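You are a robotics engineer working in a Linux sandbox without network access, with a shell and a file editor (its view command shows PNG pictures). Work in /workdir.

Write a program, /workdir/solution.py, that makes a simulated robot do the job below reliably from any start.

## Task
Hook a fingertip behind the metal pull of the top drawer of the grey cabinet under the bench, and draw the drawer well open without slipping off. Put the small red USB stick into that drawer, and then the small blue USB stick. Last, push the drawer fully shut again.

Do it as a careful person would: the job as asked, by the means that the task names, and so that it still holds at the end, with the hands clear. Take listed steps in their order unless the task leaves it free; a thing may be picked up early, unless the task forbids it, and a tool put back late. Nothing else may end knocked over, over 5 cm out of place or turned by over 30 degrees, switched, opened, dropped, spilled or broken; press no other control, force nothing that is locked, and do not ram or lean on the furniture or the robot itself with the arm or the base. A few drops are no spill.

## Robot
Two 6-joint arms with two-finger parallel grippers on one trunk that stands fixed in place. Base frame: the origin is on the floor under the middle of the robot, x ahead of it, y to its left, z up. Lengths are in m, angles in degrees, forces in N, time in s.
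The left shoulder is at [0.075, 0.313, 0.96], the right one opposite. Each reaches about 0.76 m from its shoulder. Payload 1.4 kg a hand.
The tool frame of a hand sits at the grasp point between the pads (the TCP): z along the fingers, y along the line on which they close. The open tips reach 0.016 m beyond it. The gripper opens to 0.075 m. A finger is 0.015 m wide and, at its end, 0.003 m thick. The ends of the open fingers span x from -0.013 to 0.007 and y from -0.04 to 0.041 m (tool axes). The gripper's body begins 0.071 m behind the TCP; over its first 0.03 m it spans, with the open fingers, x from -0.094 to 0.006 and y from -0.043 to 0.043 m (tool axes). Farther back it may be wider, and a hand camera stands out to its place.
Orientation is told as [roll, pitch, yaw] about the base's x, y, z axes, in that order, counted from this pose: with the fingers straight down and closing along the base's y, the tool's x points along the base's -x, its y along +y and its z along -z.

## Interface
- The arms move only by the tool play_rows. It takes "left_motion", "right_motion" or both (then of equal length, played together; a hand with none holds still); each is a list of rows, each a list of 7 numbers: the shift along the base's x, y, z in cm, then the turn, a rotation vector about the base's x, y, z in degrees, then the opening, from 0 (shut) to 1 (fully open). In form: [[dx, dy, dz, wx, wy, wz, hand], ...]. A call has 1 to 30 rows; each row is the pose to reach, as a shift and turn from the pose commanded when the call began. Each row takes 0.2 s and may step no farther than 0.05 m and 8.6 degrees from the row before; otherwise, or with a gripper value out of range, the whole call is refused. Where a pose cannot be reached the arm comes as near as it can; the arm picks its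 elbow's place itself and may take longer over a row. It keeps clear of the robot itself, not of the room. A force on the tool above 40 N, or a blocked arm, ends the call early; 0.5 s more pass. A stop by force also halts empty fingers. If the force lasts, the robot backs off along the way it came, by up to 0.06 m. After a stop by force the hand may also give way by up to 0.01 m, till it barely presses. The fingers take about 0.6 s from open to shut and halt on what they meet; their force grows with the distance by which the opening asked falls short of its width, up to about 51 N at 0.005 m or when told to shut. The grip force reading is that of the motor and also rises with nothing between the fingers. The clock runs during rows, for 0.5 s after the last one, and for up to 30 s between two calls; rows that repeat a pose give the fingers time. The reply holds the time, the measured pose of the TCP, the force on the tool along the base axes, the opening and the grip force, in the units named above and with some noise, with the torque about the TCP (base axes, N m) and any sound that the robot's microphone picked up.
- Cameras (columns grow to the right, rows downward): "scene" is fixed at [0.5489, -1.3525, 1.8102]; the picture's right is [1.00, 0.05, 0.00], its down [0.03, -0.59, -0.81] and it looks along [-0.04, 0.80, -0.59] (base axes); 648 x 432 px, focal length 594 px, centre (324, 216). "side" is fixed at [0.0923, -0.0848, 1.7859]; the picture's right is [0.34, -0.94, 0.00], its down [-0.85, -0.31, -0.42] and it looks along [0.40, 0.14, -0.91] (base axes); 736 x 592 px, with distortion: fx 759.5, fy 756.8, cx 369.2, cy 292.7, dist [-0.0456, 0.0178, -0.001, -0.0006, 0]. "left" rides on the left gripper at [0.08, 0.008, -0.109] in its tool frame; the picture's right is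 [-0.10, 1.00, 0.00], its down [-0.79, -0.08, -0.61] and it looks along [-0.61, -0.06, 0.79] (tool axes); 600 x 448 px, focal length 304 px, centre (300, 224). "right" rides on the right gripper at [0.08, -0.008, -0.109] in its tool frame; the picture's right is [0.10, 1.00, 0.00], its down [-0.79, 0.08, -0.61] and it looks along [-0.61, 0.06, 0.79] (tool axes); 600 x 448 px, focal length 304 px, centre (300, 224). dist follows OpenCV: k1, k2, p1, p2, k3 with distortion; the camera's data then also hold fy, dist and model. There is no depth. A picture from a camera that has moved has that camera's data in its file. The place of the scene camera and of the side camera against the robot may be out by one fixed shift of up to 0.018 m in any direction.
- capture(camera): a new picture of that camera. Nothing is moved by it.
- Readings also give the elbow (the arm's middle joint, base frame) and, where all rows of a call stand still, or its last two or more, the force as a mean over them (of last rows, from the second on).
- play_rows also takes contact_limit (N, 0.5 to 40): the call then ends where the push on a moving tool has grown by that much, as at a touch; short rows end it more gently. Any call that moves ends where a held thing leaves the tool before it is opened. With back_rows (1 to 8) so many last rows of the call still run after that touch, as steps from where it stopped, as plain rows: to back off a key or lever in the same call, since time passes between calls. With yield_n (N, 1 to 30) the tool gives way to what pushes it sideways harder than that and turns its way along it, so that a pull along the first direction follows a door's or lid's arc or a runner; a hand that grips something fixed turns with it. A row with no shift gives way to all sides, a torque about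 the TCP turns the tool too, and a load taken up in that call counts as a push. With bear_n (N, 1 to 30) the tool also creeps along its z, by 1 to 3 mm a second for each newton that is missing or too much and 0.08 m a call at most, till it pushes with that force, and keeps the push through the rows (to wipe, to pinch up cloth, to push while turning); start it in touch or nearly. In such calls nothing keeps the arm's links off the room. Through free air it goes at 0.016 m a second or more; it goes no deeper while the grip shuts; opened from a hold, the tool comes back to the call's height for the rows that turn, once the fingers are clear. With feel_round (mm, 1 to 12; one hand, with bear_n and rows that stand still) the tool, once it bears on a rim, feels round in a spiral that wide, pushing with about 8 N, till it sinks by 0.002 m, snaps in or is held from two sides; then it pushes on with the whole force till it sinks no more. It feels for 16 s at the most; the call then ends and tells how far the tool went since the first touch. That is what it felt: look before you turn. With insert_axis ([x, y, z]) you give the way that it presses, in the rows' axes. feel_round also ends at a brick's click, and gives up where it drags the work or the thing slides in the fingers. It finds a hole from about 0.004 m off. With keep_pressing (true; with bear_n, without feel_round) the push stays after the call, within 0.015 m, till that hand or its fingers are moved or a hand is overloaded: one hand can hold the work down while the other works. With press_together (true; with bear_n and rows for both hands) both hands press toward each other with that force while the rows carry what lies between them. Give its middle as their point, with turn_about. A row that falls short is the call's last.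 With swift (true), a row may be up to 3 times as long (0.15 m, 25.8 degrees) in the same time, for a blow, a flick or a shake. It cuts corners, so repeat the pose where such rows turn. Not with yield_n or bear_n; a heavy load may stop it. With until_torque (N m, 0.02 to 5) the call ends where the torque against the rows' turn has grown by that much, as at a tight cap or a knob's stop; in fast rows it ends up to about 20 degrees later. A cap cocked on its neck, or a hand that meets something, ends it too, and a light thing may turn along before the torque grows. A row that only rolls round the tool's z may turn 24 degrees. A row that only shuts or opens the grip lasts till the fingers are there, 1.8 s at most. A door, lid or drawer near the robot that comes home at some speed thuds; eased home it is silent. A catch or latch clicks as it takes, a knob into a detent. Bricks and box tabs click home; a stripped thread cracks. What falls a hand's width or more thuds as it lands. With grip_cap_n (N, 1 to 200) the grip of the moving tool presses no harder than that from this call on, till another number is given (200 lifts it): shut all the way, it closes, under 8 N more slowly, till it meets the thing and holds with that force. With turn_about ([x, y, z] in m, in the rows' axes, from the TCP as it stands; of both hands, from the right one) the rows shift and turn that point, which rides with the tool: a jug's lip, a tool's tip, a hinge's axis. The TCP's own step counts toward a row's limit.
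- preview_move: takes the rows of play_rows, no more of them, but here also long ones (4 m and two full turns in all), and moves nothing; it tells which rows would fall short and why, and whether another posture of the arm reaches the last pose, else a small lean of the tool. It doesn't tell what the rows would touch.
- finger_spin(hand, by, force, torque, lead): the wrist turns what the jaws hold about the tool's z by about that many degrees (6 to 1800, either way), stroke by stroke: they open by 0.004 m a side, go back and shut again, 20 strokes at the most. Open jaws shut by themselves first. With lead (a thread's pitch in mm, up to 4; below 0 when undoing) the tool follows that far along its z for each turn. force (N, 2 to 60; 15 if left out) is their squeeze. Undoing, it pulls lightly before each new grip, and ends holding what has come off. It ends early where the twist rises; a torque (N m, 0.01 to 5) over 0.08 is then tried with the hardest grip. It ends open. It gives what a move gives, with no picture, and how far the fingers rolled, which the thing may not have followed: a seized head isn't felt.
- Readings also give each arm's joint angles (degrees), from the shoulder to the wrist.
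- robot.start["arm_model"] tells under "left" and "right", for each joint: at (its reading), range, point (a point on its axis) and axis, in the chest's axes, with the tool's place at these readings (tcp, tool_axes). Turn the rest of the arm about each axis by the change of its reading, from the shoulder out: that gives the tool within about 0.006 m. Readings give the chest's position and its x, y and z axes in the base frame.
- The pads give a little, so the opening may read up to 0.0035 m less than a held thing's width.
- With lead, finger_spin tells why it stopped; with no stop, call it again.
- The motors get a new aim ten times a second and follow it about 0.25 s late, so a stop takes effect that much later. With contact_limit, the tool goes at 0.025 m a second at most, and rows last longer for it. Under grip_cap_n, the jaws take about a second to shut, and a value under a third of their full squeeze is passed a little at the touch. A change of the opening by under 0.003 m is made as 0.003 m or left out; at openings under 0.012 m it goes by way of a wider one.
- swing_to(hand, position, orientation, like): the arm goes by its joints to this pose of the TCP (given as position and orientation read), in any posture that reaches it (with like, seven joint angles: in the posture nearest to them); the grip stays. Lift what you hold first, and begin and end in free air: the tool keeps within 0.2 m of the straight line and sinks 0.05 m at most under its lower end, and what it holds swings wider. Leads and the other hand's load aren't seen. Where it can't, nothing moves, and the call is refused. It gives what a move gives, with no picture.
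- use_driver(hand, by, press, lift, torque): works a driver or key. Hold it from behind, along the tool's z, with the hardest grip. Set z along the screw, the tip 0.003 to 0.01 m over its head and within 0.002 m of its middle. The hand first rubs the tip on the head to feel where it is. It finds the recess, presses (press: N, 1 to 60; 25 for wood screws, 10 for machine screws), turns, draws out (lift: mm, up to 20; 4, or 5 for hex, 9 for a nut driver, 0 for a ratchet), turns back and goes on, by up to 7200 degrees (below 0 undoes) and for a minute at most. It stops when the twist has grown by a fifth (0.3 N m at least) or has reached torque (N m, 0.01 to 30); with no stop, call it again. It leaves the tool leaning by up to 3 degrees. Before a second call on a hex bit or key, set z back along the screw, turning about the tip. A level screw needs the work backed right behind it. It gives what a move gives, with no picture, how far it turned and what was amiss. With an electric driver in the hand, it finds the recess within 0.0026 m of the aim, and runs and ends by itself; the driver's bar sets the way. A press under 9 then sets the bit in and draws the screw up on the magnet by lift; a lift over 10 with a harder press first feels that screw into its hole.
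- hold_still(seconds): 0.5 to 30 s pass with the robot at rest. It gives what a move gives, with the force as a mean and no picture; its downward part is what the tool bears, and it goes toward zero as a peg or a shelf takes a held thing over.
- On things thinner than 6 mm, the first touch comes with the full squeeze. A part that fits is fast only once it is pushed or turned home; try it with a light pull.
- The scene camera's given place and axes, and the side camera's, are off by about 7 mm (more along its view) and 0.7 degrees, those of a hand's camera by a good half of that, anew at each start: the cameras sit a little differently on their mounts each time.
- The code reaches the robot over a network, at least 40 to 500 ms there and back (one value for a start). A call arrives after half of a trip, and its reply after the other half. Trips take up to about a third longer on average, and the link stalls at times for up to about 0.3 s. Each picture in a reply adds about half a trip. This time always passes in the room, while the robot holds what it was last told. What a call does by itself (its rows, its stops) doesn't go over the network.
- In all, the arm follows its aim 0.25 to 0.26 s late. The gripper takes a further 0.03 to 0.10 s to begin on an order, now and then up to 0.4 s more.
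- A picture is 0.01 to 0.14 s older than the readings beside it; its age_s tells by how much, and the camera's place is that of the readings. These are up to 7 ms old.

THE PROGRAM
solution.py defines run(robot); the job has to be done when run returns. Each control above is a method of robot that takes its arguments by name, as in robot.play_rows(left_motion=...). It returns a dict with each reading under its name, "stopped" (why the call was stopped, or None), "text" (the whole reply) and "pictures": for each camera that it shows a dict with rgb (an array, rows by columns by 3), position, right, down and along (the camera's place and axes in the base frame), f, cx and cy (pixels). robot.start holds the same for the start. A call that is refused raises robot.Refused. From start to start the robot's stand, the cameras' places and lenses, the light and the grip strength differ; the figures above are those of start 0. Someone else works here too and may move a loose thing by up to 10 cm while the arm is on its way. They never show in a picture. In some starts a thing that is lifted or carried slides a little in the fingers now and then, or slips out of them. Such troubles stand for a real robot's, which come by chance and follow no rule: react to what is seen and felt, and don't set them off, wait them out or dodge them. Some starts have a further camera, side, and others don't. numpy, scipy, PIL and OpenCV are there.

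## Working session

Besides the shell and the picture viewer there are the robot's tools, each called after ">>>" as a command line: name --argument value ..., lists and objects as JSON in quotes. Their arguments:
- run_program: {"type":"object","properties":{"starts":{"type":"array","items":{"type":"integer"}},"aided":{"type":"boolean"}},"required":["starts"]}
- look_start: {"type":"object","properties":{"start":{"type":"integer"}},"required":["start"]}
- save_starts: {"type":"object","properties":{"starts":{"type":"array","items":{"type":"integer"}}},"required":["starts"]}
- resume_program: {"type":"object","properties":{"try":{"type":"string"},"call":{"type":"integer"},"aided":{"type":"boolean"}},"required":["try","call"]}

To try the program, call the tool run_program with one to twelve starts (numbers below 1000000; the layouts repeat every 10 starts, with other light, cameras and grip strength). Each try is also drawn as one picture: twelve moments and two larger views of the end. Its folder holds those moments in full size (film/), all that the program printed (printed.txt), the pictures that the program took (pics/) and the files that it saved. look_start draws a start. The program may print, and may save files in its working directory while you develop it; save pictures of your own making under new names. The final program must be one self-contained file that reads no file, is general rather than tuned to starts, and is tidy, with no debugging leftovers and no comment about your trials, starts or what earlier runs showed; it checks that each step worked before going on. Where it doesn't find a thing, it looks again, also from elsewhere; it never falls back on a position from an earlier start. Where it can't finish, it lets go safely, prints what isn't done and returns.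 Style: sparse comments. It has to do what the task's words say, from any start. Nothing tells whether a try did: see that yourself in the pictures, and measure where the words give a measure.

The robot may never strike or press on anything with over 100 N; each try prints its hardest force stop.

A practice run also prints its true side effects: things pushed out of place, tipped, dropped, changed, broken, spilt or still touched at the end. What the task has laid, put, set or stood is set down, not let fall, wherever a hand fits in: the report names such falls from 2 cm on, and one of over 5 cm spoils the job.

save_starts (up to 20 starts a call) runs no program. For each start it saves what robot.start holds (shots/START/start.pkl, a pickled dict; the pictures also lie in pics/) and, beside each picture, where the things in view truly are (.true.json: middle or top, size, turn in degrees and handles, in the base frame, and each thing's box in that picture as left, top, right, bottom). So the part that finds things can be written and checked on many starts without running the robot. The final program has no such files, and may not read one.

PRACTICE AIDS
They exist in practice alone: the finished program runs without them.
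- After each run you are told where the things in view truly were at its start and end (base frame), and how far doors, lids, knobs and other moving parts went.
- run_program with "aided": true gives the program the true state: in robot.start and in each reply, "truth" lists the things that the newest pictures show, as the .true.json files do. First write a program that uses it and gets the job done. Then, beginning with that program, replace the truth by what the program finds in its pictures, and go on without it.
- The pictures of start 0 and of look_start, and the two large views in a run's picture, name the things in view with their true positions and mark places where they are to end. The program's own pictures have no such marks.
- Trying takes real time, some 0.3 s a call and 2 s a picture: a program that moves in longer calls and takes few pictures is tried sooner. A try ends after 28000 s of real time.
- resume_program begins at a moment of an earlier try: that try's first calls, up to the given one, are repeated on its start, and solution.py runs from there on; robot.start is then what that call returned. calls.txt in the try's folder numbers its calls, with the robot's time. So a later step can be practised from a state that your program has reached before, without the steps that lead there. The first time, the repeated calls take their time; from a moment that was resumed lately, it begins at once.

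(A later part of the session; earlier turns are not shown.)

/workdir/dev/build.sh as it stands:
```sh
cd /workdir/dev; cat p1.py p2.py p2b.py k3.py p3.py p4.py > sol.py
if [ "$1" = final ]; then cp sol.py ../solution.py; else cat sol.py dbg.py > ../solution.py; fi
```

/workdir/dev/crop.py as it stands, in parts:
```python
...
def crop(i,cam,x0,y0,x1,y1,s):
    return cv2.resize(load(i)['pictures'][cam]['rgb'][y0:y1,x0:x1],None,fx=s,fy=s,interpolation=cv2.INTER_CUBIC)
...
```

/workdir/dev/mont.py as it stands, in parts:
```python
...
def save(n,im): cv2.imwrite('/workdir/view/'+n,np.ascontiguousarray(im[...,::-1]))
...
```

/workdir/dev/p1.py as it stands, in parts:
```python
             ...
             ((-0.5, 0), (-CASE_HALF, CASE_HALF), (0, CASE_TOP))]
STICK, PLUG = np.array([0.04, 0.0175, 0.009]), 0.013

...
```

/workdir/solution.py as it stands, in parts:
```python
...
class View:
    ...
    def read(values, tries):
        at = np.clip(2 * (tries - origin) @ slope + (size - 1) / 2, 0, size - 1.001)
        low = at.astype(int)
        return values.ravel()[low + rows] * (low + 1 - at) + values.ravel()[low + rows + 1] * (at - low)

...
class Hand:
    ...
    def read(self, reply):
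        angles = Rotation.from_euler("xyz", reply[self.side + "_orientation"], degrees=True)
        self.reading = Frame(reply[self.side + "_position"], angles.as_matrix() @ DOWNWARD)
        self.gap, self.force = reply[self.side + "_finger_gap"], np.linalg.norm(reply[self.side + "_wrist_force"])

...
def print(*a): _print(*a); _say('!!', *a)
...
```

```bash
cd /workdir/dev && cat p4.py; cat dbg.py
```

```text
# ---------------------------------------------------------------- the job

class Job:
    def __init__(self, robot):
        self.robot = robot
        self.room = Room()
        self.hands = [Hand(robot, side) for side in ("left", "right")]
        self.hand = self.hands[0]
        self.fixed_cameras = [name for name in ("side", "scene") if name in robot.start["pictures"]]
        self.rough_cabinet, self.sightings = None, []
        self.held, self.taken_at = None, None
        self.lifted, self.last_seen = set(), {}

    def fixed_views(self):
        for name in self.fixed_cameras:
            yield View(self.robot.capture(camera=name)["pictures"][name])

    def travel(self, goal, margin=0.04, hand=None):
        hand = hand or self.hand
        hand.follow(plan_route(self.room, hand, goal, margin), 0.16)

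    def park(self, but=None):
        for hand in self.hands:
            if hand is not but and np.linalg.norm(hand.tool.origin - hand.parking.origin) > 0.04:
                self.travel(hand.parking, 0.05, hand)

    def use(self, hand):
        self.park(but=hand)
        self.hand = hand

    def look_from(self, eye, target, margin=0.04, hands=None):
        """Take a hand-camera picture of a place in the cabinet frame, keeping to the working hand if it can."""
        plans = {hand: plan_view(self.room, hand, *self.room.cabinet.out([target, eye]), margin)
                 for hand in hands or self.hands}
        hand = min(plans, key=lambda hand: plans[hand][0] + 10 * (hand is not self.hand))
        if not np.isfinite(plans[hand][0]):
            raise Trouble("no hand can get a view")
        self.use(hand)
        self.travel(plans[hand][1], margin)
        hand.grip(FULL_GAP)
        return hand.look()

    def aside(self, hand):
        return np.sign(self.room.cabinet.into(hand.base)[1])

    # -- finding the cabinet

    def calibrate(self):
        """Fit the cabinet's place and both arms' joint offsets to every sighting of the cabinet by a hand camera."""
        anchor = np.array([PULL_OUT, 0, PULL_Z])

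        def unpack(x):
            cabinet = self.rough_cabinet.moved(0.015 * np.r_[x[:2], 0], 0.8 * x[2] * Z, self.rough_cabinet.origin)
            return cabinet, dict(zip(self.hands, x[3:].reshape(2, 6) * [1, 1.5, 2, 3, 2.5, 2]))

        def misses(x):
            cabinet, offsets = unpack(x)
            found = []
            for hand, reading, seen in self.sightings:
                seen = hand.bent(reading, offsets[hand]).placed(seen)
                found.append(np.r_[(seen.out(anchor) - cabinet.out(anchor)) / 0.003, turn_between(cabinet.axes, seen.axes) / 0.5])
            return np.concatenate([x, *found, 1.5 * found[-1]])

        self.room.cabinet, offsets = unpack(least_squares(misses, np.zeros(15), loss="soft_l1", f_scale=2).x)
        for hand in self.hands:
            hand.offsets = offsets[hand]

    def refit(self, view, shift=0.004, degrees=1.0, slide=1e-4, anywhere=False):
        """Fit the cabinet in the working hand's view; returns the view with its camera in the cabinet frame."""
        expected = self.hand.tool.local(self.room.cabinet)
        openings = [self.room.opening] * 2 + list(np.arange(0, 0.38, 0.025) if anywhere else [])
        fits = [fit_cabinet(view, expected, opening, 0.0, shift, degrees, slide) for opening in openings]
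        seen, opening, match = max(fits, key=lambda fit: evidence(fit[2]))
        if quality(match) < 0.33 or evidence(match) < 15:
            raise Trouble("the cabinet is not seen where it was expected")
        self.room.opening = max(opening, 0.0)
        self.sightings.append((self.hand, self.hand.reading, seen))
        self.calibrate()
        return view.within(seen)

    def search_views(self):
        yield [View(self.robot.start["pictures"][name]) for name in self.fixed_cameras]
        self.park()
        yield list(self.fixed_views())
        for heading, hand in itertools.product((-30, 10), self.hands):
            self.use(hand)
            self.travel(Frame(*skeleton(hand.base, np.array([hand.sign * heading, 0, 92, 88, 0, 0]))[4:]))
            view = hand.look()
            view.camera = hand.tool.placed(view.camera)
            yield [view]

    def find_cabinet(self):
        def merit(fit):
            return evidence(fit[2]) - (fit[0].out(PULL_Z * Z)[2] - PULL_Z) ** 2 / 0.008 ** 2

        for views in self.search_views():
            seen, _, match = max((fit_cabinet(view, guess, 0.0, guess.out(0.5 * Z), 0.015, np.array([1, 1, 4]))
                                  for view in views for guess in cabinet_guesses(view)), key=merit)
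            if evidence(match) < 15:
                continue
            level = seen.levelled(PULL_Z * Z)
            self.room.cabinet = self.rough_cabinet = Frame(level.origin * [1, 1, 0], level.axes)
            self.sightings = []
            try:
                for hand in sorted(self.hands, key=lambda hand: -np.linalg.norm(hand.base - level.origin)):
                    self.refit(self.look_from((0.32, 0, 0.95), (0.02, 0, 0.48), 0.08, [hand]), 0.02, 3)
                    self.refit(self.view_front([hand]), 0.006, 1.5)
                return
            except Trouble as trouble:
                print(f"Looking again: {trouble}")
        raise Trouble("the cabinet was not found")

    # -- the drawer

    def view_front(self, hands=None):
        return self.look_from((0.26, 0.12 * self.aside(self.hand), 0.78), (0.02, 0, 0.51), 0.045, hands)

    def view_drawer(self, anywhere=False, aside=0.1):
        """Look into the drawer, measure its opening and note what lies in it."""
        view = self.look_from((0.29, aside * self.aside(self.hand), 0.95), (0.17, 0, TRAY_FLOOR))
        view = self.refit(view, slide=0.008, anywhere=anywhere)
        self.room.things["drawer"] = drawer_contents(view, self.room.opening)
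        return view

    def finger_at(self, axes, out, rise=0.0):
        """The pose with the finger's blade through the point `out` at hooking depth, drawn up along it by `rise`."""
        return self.room.cabinet.placed(Frame(finger_pose(axes, out + rise * slant(axes), rise - HOOK_DEPTH), axes))

    def finger_out(self):
        tool = self.room.cabinet.local(self.hand.tool)
        return (tool.origin - finger_pose(tool.axes, 0.0, 0.0))[0]

    def lower_finger(self, axes, out):
        hand = self.hand
        if self.room.opening > SHUT:
            self.travel(self.finger_at(axes, self.room.opening + out, 0.05))
            hand.reach(self.finger_at(axes, self.room.opening + out, 0.035))
        else:
            self.travel(self.finger_at(axes, out + 0.02, 0.085))
            for rise in (0.05, 0.033):
                with contextlib.suppress(Trouble):
                    self.refit(hand.look())
                hand.reach(self.finger_at(axes, out, rise))
        if hand.reach(self.finger_at(axes, self.room.opening + out), 0.03, within=0.006) > 0.01:
            self.lift_finger(0.0)
            raise Trouble("the finger did not go down beside the pull")

    def lift_finger(self, out):
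        hand, cabinet = self.hand, self.room.cabinet
        hand.follow([hand.tool.moved(out * cabinet.axes[:, 0])], 0.04)
        hand.shift(cabinet.axes @ [0.06 * slant(cabinet.local(hand.aim).axes), 0, 0.06])

    def slide_drawer(self, path, openings, pushing):
        poses = [self.finger_at(axes, opening + tip_at_bar(axes, pushing)) for axes, opening in zip(path, openings)]
        for part in np.split(np.arange(len(poses)), (2, 3, 4, 6, 9, 13))[::-1 if pushing else 1]:
            if len(part):
                self.hand.drive([poses[k] for k in sorted(part, reverse=pushing)], 0.05, 0.08)
                self.room.opening = max(self.finger_out() - tip_at_bar(self.room.cabinet.local(self.hand.tool).axes, pushing), 0)

    def open_drawer(self):
        room = self.room
        if room.opening > SHUT:
            self.view_drawer(anywhere=True)
        if room.opening < WELL_OPEN:
            room.things.clear()
            openings = np.linspace(room.opening, DRAW_TO, int((DRAW_TO - room.opening) / 0.02) + 2)
            hand, path = plan_slide(room, self.hands, openings, False)
            self.use(hand)
            self.lower_finger(path[0], min(0.022, tip_at_bar(path[0], False) - 0.008))
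            try:
                self.slide_drawer(path, openings, False)
            finally:
                self.lift_finger(-0.006)
            self.view_drawer(anywhere=True)
        if room.opening < WELL_OPEN:
            raise Trouble(f"the drawer came out only {room.opening:.2f} m")

    def press_home(self, axes):
        """Push on in small steps until the drawer gives no more; after the click of its catch that takes fewer."""
        hand, stalls = self.hand, 0
        for _ in range(14):
            before = self.finger_out()
            hand.drive([self.finger_at(axes, before - 0.007)], 0.02, 0.1)
            stalls = stalls + 1 if before - self.finger_out() < 0.002 else 0
            if stalls >= (2 if hand.clicked else 5) or hand.force > FIRM:
                break

    def shut_drawer(self):
        room = self.room
        self.view_drawer(anywhere=True)
        room.things.clear()
        openings = np.linspace(0, room.opening, int(room.opening / 0.02) + 2)
        hand, path = plan_slide(room, self.hands, openings, True)
        self.use(hand)
        hand.grip(FULL_GAP)
        self.lower_finger(path[-1], tip_at_bar(path[-1], True) + 0.015)
        hand.clicked = False
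        try:
            self.slide_drawer(path, openings, True)
            self.press_home(path[0])
        finally:
            self.lift_finger(0.012)
        self.refit(self.view_front(), slide=0.008, anywhere=True)
        if room.opening > SHUT * (2 if hand.clicked else 1):
            raise Trouble(f"the drawer still stands {room.opening * 1000:.0f} mm open")

    # -- the sticks

    def sticks_in(self, view, colour):
        """Sticks of that colour on the bench or in the drawer (cabinet frame), the best match first."""
        areas = {BENCH_TOP: (-0.35, BENCH_OUT + 0.01, 0.4)}
        if colour in self.lifted:
            areas[TRAY_FLOOR] = (-0.05, self.room.opening, FRONT_HALF)
        found = []
        for outline, (height, (back, front, half)) in itertools.product(blobs(view, colour), areas.items()):
            x, y, _ = view.on_level(outline.mean(axis=0), height)
            if back < x < front and abs(y) < half:
                misfit, stick = fit_stick(view, outline, height, 0.008)
                if misfit < 2:
                    found.append((misfit, Frame(np.r_[stick.origin[:2], height], stick.axes)))
        return [stick for _, stick in sorted(found, key=lambda item: item[0])]

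    def view_bench(self, place, distance):
        view = self.look_from(place + distance * np.array([0.45, 0, 0.89]), place)
        return view.within(self.hand.tool.local(self.room.cabinet))

    def leads(self, colour):
        """Places where the stick seems to be, from ever more viewpoints."""
        def views():
            yield from (view.within(self.room.cabinet) for view in self.fixed_views())
            for y, aside in ((-0.08, 0.1), (0.15, -0.12), (-0.22, 0.0)):
                yield self.view_bench(np.array([-0.08, y, BENCH_TOP]), 0.35)
                yield self.view_drawer(aside=aside)

        if colour in self.last_seen:
            yield self.last_seen.pop(colour)
        for view in views():
            yield from (stick.origin for stick in self.sticks_in(view, colour)[:2])

    def note_neighbour(self, view, colour):
        outline = grid(np.arange(-0.016, 0.03, 0.005), (-0.005, 0.005), [0.005]).T
        for other in self.sticks_in(view, "blue" if colour == "red" else "red")[:1]:
            self.room.things["other stick"] = plug_forward(view, other).out(outline)

    def find_stick(self, colour):
        for place in self.leads(colour):
            view = self.view_drawer() if place[2] < BENCH_UNDER else self.view_bench(place, 0.25)
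            for stick in self.sticks_in(view, colour):
                self.room.things.pop("other stick", None)
                self.note_neighbour(view, colour)
                return self.room.cabinet.placed(plug_forward(view, stick))
        raise Trouble(f"the {colour} stick was not found")

    def sight(self, colour, stick):
        """The stick as the working hand's camera sees it now, and whether it lies as before."""
        view = self.hand.look()
        view.camera = self.hand.tool.placed(view.camera)
        self.note_neighbour(view.within(self.room.cabinet), colour)
        fits = [fit_stick(view, outline, stick.origin[2], 0.004) for outline in blobs(view, colour)]
        misfit, seen = min(fits, key=lambda fit: fit[0], default=(np.inf, None))
        still = misfit < 4 and np.linalg.norm(seen.origin - stick.origin) < 0.015
        if misfit < 2:
            along, across, _ = seen.axes[:, 0] @ stick.axes
            return Frame(seen.origin, seen.axes @ turn(Z, 180 * (along < 0))), still and abs(across) < 0.15
        if still:
            return stick, True
        raise Trouble(f"the {colour} stick is no longer in view")

    def pick(self, colour, stick):
        level = stick.origin[2]
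        for _ in range(4):
            stick = Frame(np.r_[stick.origin[:2], level], stick.axes)
            hand, axes, gap, aside = plan_grasp(self.room, self.hands, stick)

            def over(rise):
                return Frame(tips_on(axes, stick.out((0, aside, rise)), gap), axes)

            self.use(hand)
            hand.grip(gap)
            self.travel(over(0.05), 0.035)
            stick, still = self.sight(colour, stick)
            if still:
                hand.reach(over(0.022))
                stick, still = self.sight(colour, stick)
            if still:
                break
        else:
            raise Trouble(f"the {colour} stick does not lie still")
        try:
            hand.reach(over(0.01))
            hand.touch_down(over(0).origin[2])
            along, across, above = (hand.tool.origin - over(0).origin) @ stick.axes
            if abs(along) > 0.012 or abs(across) > 0.011 or above > 0.007:
                raise Trouble(f"the fingers did not settle round the {colour} stick")
            hand.grip(NARROW, abs(axes[2, 1]) * (gap - STICK[1]) / 2)
            hand.grip(0.0)
            if hand.gap < 0.005:
                hand.grip(gap)
                raise Trouble(f"the fingers missed the {colour} stick")
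            self.held, self.taken_at = hand.tool.axes.T @ stick.axes[:, 0], hand.tool
            self.lifted.add(colour)
        finally:
            hand.follow([over(0.045)], 0.05)

    def holding(self):
        if self.hand.gap < 0.005:
            self.held = None
        return self.held is not None

    def set_down(self, spot):
        hand = self.hand
        hand.reach(spot.moved(0.02 * Z), within=0.006)
        if not self.holding():
            raise Trouble("the stick has left the fingers")
        hand.touch_down(spot.origin[2])
        hand.shift(0.004 * Z)
        hand.grip(hand.gap + LET_GO)
        self.held = None
        hand.follow([spot.moved(0.05 * Z)], 0.05)

    def stow(self, colour):
        if not self.holding():
            stick = self.find_stick(colour)
            if stick.origin[2] < BENCH_UNDER:
                return
            self.pick(colour, stick)
        if not self.holding():
            raise Trouble("the stick has left the fingers")
        way, spot = plan_carry(self.room, self.hand, self.held)
        self.hand.follow(way[1:] + [spot.moved(0.05 * Z)], 0.12)
        self.set_down(spot)
        self.hand.follow(way[-1:], 0.12)
        self.last_seen[colour] = self.room.cabinet.into(spot.origin)
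        if self.find_stick(colour).origin[2] > BENCH_UNDER:
            raise Trouble(f"the {colour} stick is not in the drawer")

    def withdraw(self):
        if self.holding():
            self.travel(self.taken_at.moved(0.045 * Z), 0.03)
            self.set_down(self.taken_at)
        self.park()


def attempt(robot, step, tries):
    for _ in range(tries):
        try:
            step()
            return True
        except (Trouble, robot.Refused) as trouble:
            print(f"Trouble: {trouble}")
    return False


def run(robot):
    job = Job(robot)
    steps = [("find the cabinet", job.find_cabinet, 2),
             ("open the top drawer", job.open_drawer, 5),
             ("put the red stick in", lambda: job.stow("red"), 8),
             ("put the blue stick in", lambda: job.stow("blue"), 8),
             ("shut the drawer", job.shut_drawer, 4)]
    while steps and attempt(robot, *steps[0][1:]):
        print(f"Done: {steps.pop(0)[0]}")
    left = [name for name, _, _ in steps]
    if not attempt(robot, job.withdraw, 3):
        left.append("take the hands clear")
    if left:
        print("Not done: " + ", ".join(left))


# ======== dev only
import pickle, time, functools, traceback
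np.set_printoptions(precision=3, suppress=True, linewidth=220)
_L = []; _T = []; _J = {}
def _say(*a): _T.append(' '.join(str(x) for x in a))
_print = print
def print(*a): _print(*a); _say('!!', *a)
class _R:
    def __init__(s, r): s.r = r; s.start = r.start; s.Refused = r.Refused; s.last = r.start; s.n = 0
    def capture(s, camera):
        d = s.r.capture(camera=camera); s.n += 1; job = _J['job']; c = job.room.cabinet
        who = [f.name for f in traceback.extract_stack()[-5:-1]]
        _L.append(dict(n=s.n, cam=camera, pic=d['pictures'][camera], truth=d.get('truth'), who=who, read={k: v for k, v in s.last.items() if k != 'pictures'},
                       cab=None if c is None else (c.origin.copy(), c.axes.copy()), opening=job.room.opening, off={h.side: h.offsets.copy() for h in job.hands}, things=dict(job.room.things), mount={h.side: list(h.mount_errors) for h in job.hands}))
        _say(s.n, 'PIC', len(_L) - 1, camera, who[-3:], [(t.get('now', t.get('centre'))) for t in d.get('truth', []) if t['name'] == 'top parts cabinet drawer' or 'usb' in t['name']])
        return d
    def play_rows(s, **k):
        d = s.r.play_rows(**k); s.n += 1; s.last = d
        for key in d:
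            if 'sound' in key or 'heard' in key or 'micro' in key: print('sound', s.n, key, d[key])
        return d
def _wrap(obj, name, show):
    f = getattr(obj, name) if not isinstance(obj, dict) else obj[name]
    @functools.wraps(f)
    def g(*a, **k):
        t = time.process_time(); r = f(*a, **k); t = time.process_time() - t; _say(' ', name, show(r, *a), f'[{t:.1f}s]' * (t > 0.5)); return r
    obj.__setitem__(name, g) if isinstance(obj, dict) else setattr(obj, name, g)
def _eul(R): return Rotation.from_matrix(R @ DOWNWARD).as_euler('yxz', degrees=True).round()
G = globals()
def _c(p): c = _J['job'].room.cabinet; return ((p if c is None else c.into(p)) * 1e3).round(0)
def _v(p): c = _J['job'].room.cabinet; return (np.array(p) if c is None else np.array(p) @ c.axes).round(0)
_P = []
def _play(r, h, P, A):
    last = _J['r'].last; who = [f.name for f in traceback.extract_stack() if f.name not in ('g', '_play', 'follow', 'shift')][-2:]
    _P.append(dict(n=_J['r'].n, side=h.side, who=who, q=h.joints(h.reading), qc=h.joints(h.command), F=last[h.side + '_wrist_force'], M=last[h.side + '_moment'], base=h.base))
    return f"{_J['r'].n} {h.side[0]} {who[0][:6]}/{who[1][:5]} p{_c(h.tool.origin)} lag{_v(h.lag * 1e3)}{(h.joints(h.reading) - h.joints(h.command)).round(1)} F{_v(last[h.side + '_wrist_force'])} g{h.gap * 1e3:.0f}".replace('. ', ' ').replace('  ', ' ').replace('  ', ' ')
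_wrap(Hand, 'play', _play)
_wrap(G, 'fit_cabinet', lambda r, v, f, o, p, *a: f"d{((r[0].out(f.into(p * np.ones(3))) - p) * 1e3).round(0)} {turn_between(f.axes, r[0].axes).round(1)} op{r[1]:.4f} q{quality(r[2]):.2f} e{evidence(r[2]):.0f}")
_wrap(G, 'fit_stick', lambda r, *a: f"{r[0]:.2f}" + ('' if r[1] is None else f" {(r[1].origin * 1e3).round(1)} {np.degrees(np.arctan2(r[1].axes[1, 0], r[1].axes[0, 0])) % 180:.0f}"))
_wrap(G, 'mount_error', lambda r, *a: f"{(r[0] * 1e3).round(1)} q{r[1]:.2f}")
_wrap(G, 'plan_slide', lambda r, *a: f"{r[0].side} n{len(r[1])}/{len(a[2])} {[_eul(x).tolist() for x in r[1][::4]]}")
_wrap(G, 'plan_grasp', lambda r, *a: f"{r[0].side} {_eul(r[1])} {r[2]}")
_wrap(G, 'plan_view', lambda r, room, h, *a: f"{h.side} {r[0]:.1f} eye{room.cabinet.into(r[1].out(h.mount.origin))}")
_wrap(G, 'plan_carry', lambda r, room, *a: f"{room.cabinet.into(r[1].origin)} {_eul(r[1].axes)}")
_wrap(Job, 'calibrate', lambda r, j: f"{j.room.cabinet.out([PULL_OUT, 0, PULL_Z])} {j.hand.offsets.round(1)} op{j.room.opening:.4f}")
_wrap(Job, '__init__', lambda r, j, *a: _J.update(job=j))
_run = run
def run(robot):
    _J['r'] = _R(robot)
    try: _run(_J['r'])
    finally:
        pickle.dump(_L, open('log.pkl', 'wb')); open('trace.txt', 'w').write('\n'.join(_T))
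```

```bash
cd /workdir/dev && sed -i 's/^STICK, PLUG = np.array(\[0.04, 0.0175, 0.009\]), 0.013/STICK = np.array([0.04, 0.0175, 0.009])/' p1.py && grep -n "STICK =" p1.py && sh build.sh final && cd .. && python - <<'E'
import ast,re
src=open('solution.py').read()
t=ast.parse(src)
names=[]
for n in ast.walk(t):
    if isinstance(n,(ast.FunctionDef,ast.ClassDef)): names.append(n.name)
for n in t.body:
    if isinstance(n,ast.Assign):
        for x in ast.walk(n.targets[0]):
            if isinstance(x,ast.Name): names.append(x.id)
    if isinstance(n,(ast.Import,ast.ImportFrom)):
        names+= [a.asname or a.name for a in n.names]
print([n for n in set(names) if len(re.findall(r'\b'+n+r'\b',src))<2])
L=src.splitlines(); print(len(L), max(map(len,L)), sum(len(l)>130 for l in L))
print([l.strip() for l in L if '#' in l])
print(re.findall(r'truth|open\(|pickle|\.load|\.save',src))
E
python -m pyflakes solution.py 2>&1 | head; tail -c 200 solution.py | cat -A | tail -4
```

```text
31:STICK = np.array([0.04, 0.0175, 0.009])
[]
1184 142 5
['# Furniture dimensions in the cabinet frame: origin on the floor under the middle of the front,', '# x out of the front, y to the right, z up.', '# Gripper dimensions in the tool frame.', '# Ways to pinch a stick: opening, shift sideways, cost.', '# ---------------------------------------------------------------- seeing', '# ---------------------------------------------------------------- arm geometry', '# Joints: yaw, shoulder lift, elbow bend, wrist pitch, wrist sway, roll; all but yaw count from the stretched arm.', '# ---------------------------------------------------------------- planning', '# ---------------------------------------------------------------- moving', '# ----------------------------------------------------------------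 the job', '# -- finding the cabinet', '# -- the drawer', '# -- the sticks']
[]
python3.13: No module named pyflakes
    if not attempt(robot, job.withdraw, 3):$
        left.append("take the hands clear")$
    if left:$
        print("Not done: " + ", ".join(left))$
```

>>> run_program --starts '[1000,1001,1002,1003,1004,1005,1006,1007,1008,1009]'

```text
start 1000: the program ran to its end; ended at 253 s after 119 calls; force stops 0; side effects: none; picture: runs/020_start1000/film.png
truly, at the start (base frame, m): top parts cabinet drawer middle [0.743, 0.177, 0.536], slid to 0.0 (shut 0.0, open 0.375); usb stick middle [0.647, 0.152, 0.744], turned -45.0 degrees; usb stick middle [0.577, 0.223, 0.744], turned -45.0 degrees
truly, at the end (base frame, m): top parts cabinet drawer middle [0.743, 0.177, 0.536], slid to -0.0 (shut 0.0, open 0.375); usb stick middle [0.765, 0.172, 0.52], turned -99.0 degrees
truly, parts that move: top parts cabinet drawer slides from 0 (shut) to 375 (open) mm: 0 at the start, 0 to 308.1 on the way, -0 at the end; second parts cabinet drawer slides from 0 (shut) to 375 (open) mm: 0 at the start, 0 to 0 on the way, 0 at the end; third parts cabinet drawer slides from 0 (shut) to 375 (open) mm: 0 at the start, 0 to 0 on the way, 0 at the end; fourth parts cabinet drawer slides from 0 (shut) to 375 (open) mm: 0 at the start, 0 to 0 on the way, 0 at the end; fifth parts cabinet drawer slides from 0 (shut) to 375 (open) mm: 0 at the start, 0 to 0 on the way, 0 at the end
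Done: find the cabinet
Done: open the top drawer
Done: put the red stick in
Done: put the blue stick in
Done: shut the drawer

start 1001: the program ran to its end; ended at 249 s after 120 calls; force stops 0; side effects: none; picture: runs/020_start1001/film.png
truly, at the start (base frame, m): top parts cabinet drawer middle [0.707, 0.212, 0.536], slid to 0.0 (shut 0.0, open 0.375); usb stick middle [0.612, 0.188, 0.744], turned -45.0 degrees; usb stick middle [0.541, 0.258, 0.744], turned -45.0 degrees; supply tester middle [0.7, 0.445, 0.751], turned -41.0 degrees; wide supply plug middle [0.799, 0.34, 0.745], turned -60.0 degrees
truly, at the end (base frame, m): top parts cabinet drawer middle [0.707, 0.212, 0.536], slid to -0.0 (shut 0.0, open 0.375); usb stick middle [0.662, 0.283, 0.52], turned -6.0 degrees; usb stick middle [0.718, 0.226, 0.52], turned -106.0 degrees
truly, parts that move: top parts cabinet drawer slides from 0 (shut) to 375 (open) mm: 0 at the start, 0 to 316.5 on the way, -0 at the end; second parts cabinet drawer slides from 0 (shut) to 375 (open) mm: 0 at the start, 0 to 0 on the way, 0 at the end; third parts cabinet drawer slides from 0 (shut) to 375 (open) mm: 0 at the start, 0 to 0 on the way, 0 at the end; fourth parts cabinet drawer slides from 0 (shut) to 375 (open) mm: 0 at the start, 0 to 0 on the way, 0 at the end; fifth parts cabinet drawer slides from 0 (shut) to 375 (open) mm: 0 at the start, 0 to 0 on the way, 0 at the end
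Done: find the cabinet
Done: open the top drawer
Done: put the red stick in
Done: put the blue stick in
Done: shut the drawer

start 1002: the program ran to its end; ended at 248 s after 118 calls; force stops 0; side effects: none; picture: runs/020_start1002/film.png
truly, at the start (base frame, m): top parts cabinet drawer middle [0.566, -0.283, 0.536], slid to 0.0 (shut 0.0, open 0.375); usb stick middle [0.541, -0.188, 0.744], turned -135.0 degrees; usb stick middle [0.612, -0.117, 0.744], turned -135.0 degrees; screwdriver middle [0.633, -0.442, 0.751], turned -133.0 degrees; coin cell middle [0.503, -0.532, 0.752], turned -135.0 degrees; wide supply plug middle [0.694, -0.375, 0.745], turned -150.0 degrees
truly, at the end (base frame, m): top parts cabinet drawer middle [0.566, -0.283, 0.536], slid to -0.0 (shut 0.0, open 0.375); usb stick middle [0.537, -0.353, 0.52], turned -164.0 degrees; coin cell middle [0.503, -0.532, 0.752], turned -135.0 degrees; screwdriver middle [0.633, -0.442, 0.751], turned -133.0 degrees; solid state drive middle [0.258, -0.782, 0.743], turned -130.0 degrees
truly, parts that move: top parts cabinet drawer slides from 0 (shut) to 375 (open) mm: 0 at the start, 0 to 312.6 on the way, -0 at the end; second parts cabinet drawer slides from 0 (shut) to 375 (open) mm: 0 at the start, 0 to 0 on the way, 0 at the end; third parts cabinet drawer slides from 0 (shut) to 375 (open) mm: 0 at the start, 0 to 0 on the way, 0 at the end; fourth parts cabinet drawer slides from 0 (shut) to 375 (open) mm: 0 at the start, 0 to 0 on the way, 0 at the end; fifth parts cabinet drawer slides from 0 (shut) to 375 (open) mm: 0 at the start, 0 to 0 on the way, 0 at the end
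Done: find the cabinet
Done: open the top drawer
Done: put the red stick in
Done: put the blue stick in
Done: shut the drawer

start 1003: the program ran to its end; ended at 238 s after 120 calls; force stops 0; side effects: none; picture: runs/020_start1003/film.png
truly, at the start (base frame, m): top parts cabinet drawer middle [0.743, 0.177, 0.536], slid to 0.0 (shut 0.0, open 0.375); usb stick middle [0.647, 0.153, 0.744], turned -45.0 degrees; usb stick middle [0.577, 0.223, 0.744], turned -45.0 degrees
truly, at the end (base frame, m): top parts cabinet drawer middle [0.743, 0.177, 0.536], slid to -0.0 (shut 0.0, open 0.375); usb stick middle [0.7, 0.245, 0.52], turned -114.0 degrees; usb stick middle [0.734, 0.303, 0.52], turned -145.0 degrees
truly, parts that move: top parts cabinet drawer slides from 0 (shut) to 375 (open) mm: 0 at the start, 0 to 312.5 on the way, -0 at the end; second parts cabinet drawer slides from 0 (shut) to 375 (open) mm: 0 at the start, 0 to 0 on the way, 0 at the end; third parts cabinet drawer slides from 0 (shut) to 375 (open) mm: 0 at the start, 0 to 0 on the way, 0 at the end; fourth parts cabinet drawer slides from 0 (shut) to 375 (open) mm: 0 at the start, 0 to 0 on the way, 0 at the end; fifth parts cabinet drawer slides from 0 (shut) to 375 (open) mm: 0 at the start, 0 to 0 on the way, 0 at the end
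Done: find the cabinet
Done: open the top drawer
Done: put the red stick in
Done: put the blue stick in
Done: shut the drawer

start 1004: the program ran to its end; ended at 272 s after 118 calls; force stops 0; side effects: none; picture: runs/020_start1004/film.png
truly, at the start (base frame, m): top parts cabinet drawer middle [0.707, 0.213, 0.536], slid to 0.0 (shut 0.0, open 0.375); usb stick middle [0.612, 0.188, 0.744], turned -45.0 degrees; usb stick middle [0.541, 0.259, 0.744], turned -45.0 degrees
truly, at the end (base frame, m): top parts cabinet drawer middle [0.707, 0.213, 0.536], slid to -0.0 (shut 0.0, open 0.375); usb stick middle [0.665, 0.277, 0.52], turned -37.0 degrees; usb stick middle [0.731, 0.215, 0.52], turned -106.0 degrees
truly, parts that move: top parts cabinet drawer slides from 0 (shut) to 375 (open) mm: 0 at the start, 0 to 315.8 on the way, -0 at the end; second parts cabinet drawer slides from 0 (shut) to 375 (open) mm: 0 at the start, 0 to 0 on the way, 0 at the end; third parts cabinet drawer slides from 0 (shut) to 375 (open) mm: 0 at the start, 0 to 0 on the way, 0 at the end; fourth parts cabinet drawer slides from 0 (shut) to 375 (open) mm: 0 at the start, 0 to 0 on the way, 0 at the end; fifth parts cabinet drawer slides from 0 (shut) to 375 (open) mm: 0 at the start, 0 to 0 on the way, 0 at the end
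Done: find the cabinet
Done: open the top drawer
Done: put the red stick in
Done: put the blue stick in
Done: shut the drawer

start 1005: the program ran to its end; ended at 254 s after 120 calls; force stops 0; side effects: none; picture: runs/020_start1005/film.png
truly, at the start (base frame, m): top parts cabinet drawer middle [0.566, -0.283, 0.536], slid to 0.0 (shut 0.0, open 0.375); usb stick middle [0.541, -0.188, 0.744], turned -135.0 degrees; usb stick middle [0.612, -0.117, 0.744], turned -135.0 degrees; solid state drive middle [0.258, -0.782, 0.743], turned -130.0 degrees; memory stick middle [0.396, -0.757, 0.742], turned -135.0 degrees; coin cell middle [0.503, -0.532, 0.752], turned -135.0 degrees; thumb screw middle [0.42, -0.839, 0.75], turned 155.0 degrees; processor middle [0.481, -0.792, 0.742], turned -123.0 degrees; solid state drive middle [0.203, -0.879, 0.743], turned -141.0 degrees; spare motherboard middle [0.559, -0.604, 0.76], turned -135.0 degrees; processor middle [0.59, -0.626, 0.753], turned -135.0 degrees; screw tray middle [0.408, -0.872, 0.751], turned -135.0 degrees; thumb screw middle [0.379, -0.895, 0.75], turned -110.0 degrees; thumb screw middle [0.415, -0.896, 0.752], turned -135.0 degrees; thumb screw middle [0.397, -0.912, 0.75], turned -25.0 degrees; coin cell middle [0.53, -0.841, 0.742], turned -135.0 degrees
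truly, at the end (base frame, m): top parts cabinet drawer middle [0.566, -0.283, 0.536], slid to -0.0 (shut 0.0, open 0.375); usb stick middle [0.612, -0.253, 0.52], turned -60.0 degrees; usb stick middle [0.535, -0.353, 0.52], turned -167.0 degrees; coin cell middle [0.503, -0.532, 0.752], turned -135.0 degrees; screwdriver middle [0.633, -0.442, 0.751], turned -133.0 degrees
truly, parts that move: top parts cabinet drawer slides from 0 (shut) to 375 (open) mm: 0 at the start, 0 to 308.6 on the way, -0 at the end; second parts cabinet drawer slides from 0 (shut) to 375 (open) mm: 0 at the start, 0 to 0 on the way, 0 at the end; third parts cabinet drawer slides from 0 (shut) to 375 (open) mm: 0 at the start, 0 to 0 on the way, 0 at the end; fourth parts cabinet drawer slides from 0 (shut) to 375 (open) mm: 0 at the start, 0 to 0 on the way, 0 at the end; fifth parts cabinet drawer slides from 0 (shut) to 375 (open) mm: 0 at the start, 0 to 0 on the way, 0 at the end
Done: find the cabinet
Done: open the top drawer
Done: put the red stick in
Done: put the blue stick in
Done: shut the drawer

start 1006: the program ran to its end; ended at 260 s after 116 calls; force stops 0; side effects: none; picture: runs/020_start1006/film.png
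truly, at the start (base frame, m): top parts cabinet drawer middle [0.743, 0.177, 0.536], slid to 0.0 (shut 0.0, open 0.375); usb stick middle [0.647, 0.153, 0.744], turned -45.0 degrees; usb stick middle [0.577, 0.223, 0.744], turned -45.0 degrees
truly, at the end (base frame, m): top parts cabinet drawer middle [0.743, 0.177, 0.536], slid to -0.0 (shut 0.0, open 0.375); usb stick middle [0.707, 0.233, 0.52], turned -113.0 degrees; usb stick middle [0.761, 0.174, 0.52], turned -97.0 degrees
truly, parts that move: top parts cabinet drawer slides from 0 (shut) to 375 (open) mm: 0 at the start, 0 to 309.5 on the way, -0 at the end; second parts cabinet drawer slides from 0 (shut) to 375 (open) mm: 0 at the start, 0 to 0 on the way, 0 at the end; third parts cabinet drawer slides from 0 (shut) to 375 (open) mm: 0 at the start, 0 to 0 on the way, 0 at the end; fourth parts cabinet drawer slides from 0 (shut) to 375 (open) mm: 0 at the start, 0 to 0 on the way, 0 at the end; fifth parts cabinet drawer slides from 0 (shut) to 375 (open) mm: 0 at the start, 0 to 0 on the way, 0 at the end
Done: find the cabinet
Done: open the top drawer
Done: put the red stick in
Done: put the blue stick in
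Done: shut the drawer

start 1007: the program ran to its end; ended at 237 s after 120 calls; force stops 0; side effects: none; picture: runs/020_start1007/film.png
truly, at the start (base frame, m): top parts cabinet drawer middle [0.707, 0.213, 0.536], slid to 0.0 (shut 0.0, open 0.375); usb stick middle [0.612, 0.188, 0.744], turned -45.0 degrees; usb stick middle [0.541, 0.259, 0.744], turned -45.0 degrees
truly, at the end (base frame, m): top parts cabinet drawer middle [0.707, 0.213, 0.536], slid to -0.0 (shut 0.0, open 0.375); usb stick middle [0.656, 0.281, 0.52], turned -7.0 degrees; usb stick middle [0.715, 0.223, 0.52], turned -106.0 degrees
truly, parts that move: top parts cabinet drawer slides from 0 (shut) to 375 (open) mm: 0 at the start, 0 to 313.3 on the way, -0 at the end; second parts cabinet drawer slides from 0 (shut) to 375 (open) mm: 0 at the start, 0 to 0 on the way, 0 at the end; third parts cabinet drawer slides from 0 (shut) to 375 (open) mm: 0 at the start, 0 to 0 on the way, 0 at the end; fourth parts cabinet drawer slides from 0 (shut) to 375 (open) mm: 0 at the start, 0 to 0 on the way, 0 at the end; fifth parts cabinet drawer slides from 0 (shut) to 375 (open) mm: 0 at the start, 0 to 0 on the way, 0 at the end
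Done: find the cabinet
Done: open the top drawer
Done: put the red stick in
Done: put the blue stick in
Done: shut the drawer

start 1008: the program ran to its end; ended at 264 s after 121 calls; force stops 0; side effects: none; picture: runs/020_start1008/film.png
truly, at the start (base frame, m): top parts cabinet drawer middle [0.566, -0.283, 0.536], slid to 0.0 (shut 0.0, open 0.375); usb stick middle [0.541, -0.188, 0.744], turned -135.0 degrees; usb stick middle [0.612, -0.117, 0.744], turned -135.0 degrees; screwdriver middle [0.633, -0.442, 0.751], turned -133.0 degrees; coin cell middle [0.503, -0.532, 0.752], turned -135.0 degrees; wide supply plug middle [0.694, -0.375, 0.745], turned -150.0 degrees
truly, at the end (base frame, m): top parts cabinet drawer middle [0.566, -0.283, 0.536], slid to -0.0 (shut 0.0, open 0.375); usb stick middle [0.533, -0.354, 0.52], turned -166.0 degrees; coin cell middle [0.503, -0.532, 0.752], turned -135.0 degrees; screwdriver middle [0.633, -0.442, 0.751], turned -133.0 degrees; solid state drive middle [0.258, -0.782, 0.743], turned -130.0 degrees
truly, parts that move: top parts cabinet drawer slides from 0 (shut) to 375 (open) mm: 0 at the start, 0 to 311.9 on the way, -0 at the end; second parts cabinet drawer slides from 0 (shut) to 375 (open) mm: 0 at the start, 0 to 0 on the way, 0 at the end; third parts cabinet drawer slides from 0 (shut) to 375 (open) mm: 0 at the start, 0 to 0 on the way, 0 at the end; fourth parts cabinet drawer slides from 0 (shut) to 375 (open) mm: 0 at the start, 0 to 0 on the way, 0 at the end; fifth parts cabinet drawer slides from 0 (shut) to 375 (open) mm: 0 at the start, 0 to 0 on the way, 0 at the end
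Done: find the cabinet
Done: open the top drawer
Done: put the red stick in
Done: put the blue stick in
Done: shut the drawer

start 1009: the program ran to its end; ended at 263 s after 119 calls; force stops 0; side effects: none; picture: runs/020_start1009/film.png
truly, at the start (base frame, m): top parts cabinet drawer middle [0.743, 0.177, 0.536], slid to 0.0 (shut 0.0, open 0.375); usb stick middle [0.647, 0.152, 0.744], turned -45.0 degrees; usb stick middle [0.577, 0.223, 0.744], turned -45.0 degrees
truly, at the end (base frame, m): top parts cabinet drawer middle [0.743, 0.177, 0.536], slid to -0.0 (shut 0.0, open 0.375); usb stick middle [0.71, 0.249, 0.52], turned -45.0 degrees; usb stick middle [0.746, 0.186, 0.52], turned -98.0 degrees
truly, parts that move: top parts cabinet drawer slides from 0 (shut) to 375 (open) mm: 0 at the start, 0 to 312.4 on the way, -0 at the end; second parts cabinet drawer slides from 0 (shut) to 375 (open) mm: 0 at the start, 0 to 0 on the way, 0 at the end; third parts cabinet drawer slides from 0 (shut) to 375 (open) mm: 0 at the start, 0 to 0 on the way, 0 at the end; fourth parts cabinet drawer slides from 0 (shut) to 375 (open) mm: 0 at the start, 0 to 0 on the way, 0 at the end; fifth parts cabinet drawer slides from 0 (shut) to 375 (open) mm: 0 at the start, 0 to 0 on the way, 0 at the end
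Done: find the cabinet
Done: open the top drawer
Done: put the red stick in
Done: put the blue stick in
Done: shut the drawer
```

```bash
cd /workdir && ls runs/020_start1000 runs/020_start1000/pics | head -60; cat > dev/chk.py <<'E'
import sys,glob,os
from PIL import Image,ImageDraw
runs=sorted(glob.glob(f'/workdir/runs/{sys.argv[1]}_start*'))
W,H=450,336
cols=4
im=Image.new('RGB',(W*cols,H*((len(runs)+cols-1)//cols)))
for i,r in enumerate(runs):
    p=sorted(glob.glob(r+'/pics/*.png'))[-2]
    t=Image.open(p).convert('RGB').crop((120,0,480,269)).resize((W,H))
    ImageDraw.Draw(t).text((4,4),r.split('start')[-1]+' '+os.path.basename(p),fill=(255,255,0))
    im.paste(t,(i%cols*W,i//cols*H))
im.save('/workdir/view/chk.png')
E
python dev/chk.py 020
```

```text
runs/020_start1000:
calls.txt
film
film.png
pics
printed.txt
solution.py

runs/020_start1000/pics:
000_left.json
000_left.png
000_right.json
000_right.png
000_scene.json
000_scene.png
000_side.json
000_side.png
004_right.json
004_right.png
007_right.json
007_right.png
011_left.json
011_left.png
014_left.json
014_left.png
017_left.json
017_left.png
020_left.json
020_left.png
038_left.json
038_left.png
039_side.json
039_side.png
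042_left.json
042_left.png
046_left.json
046_left.png
048_left.json
048_left.png
051_left.json
051_left.png
083_left.json
083_left.png
084_side.json
084_side.png
086_left.json
086_left.png
090_left.json
090_left.png
092_left.json
092_left.png
125_left.json
125_left.png
127_left.json
127_left.png
148_left.json
148_left.png
```

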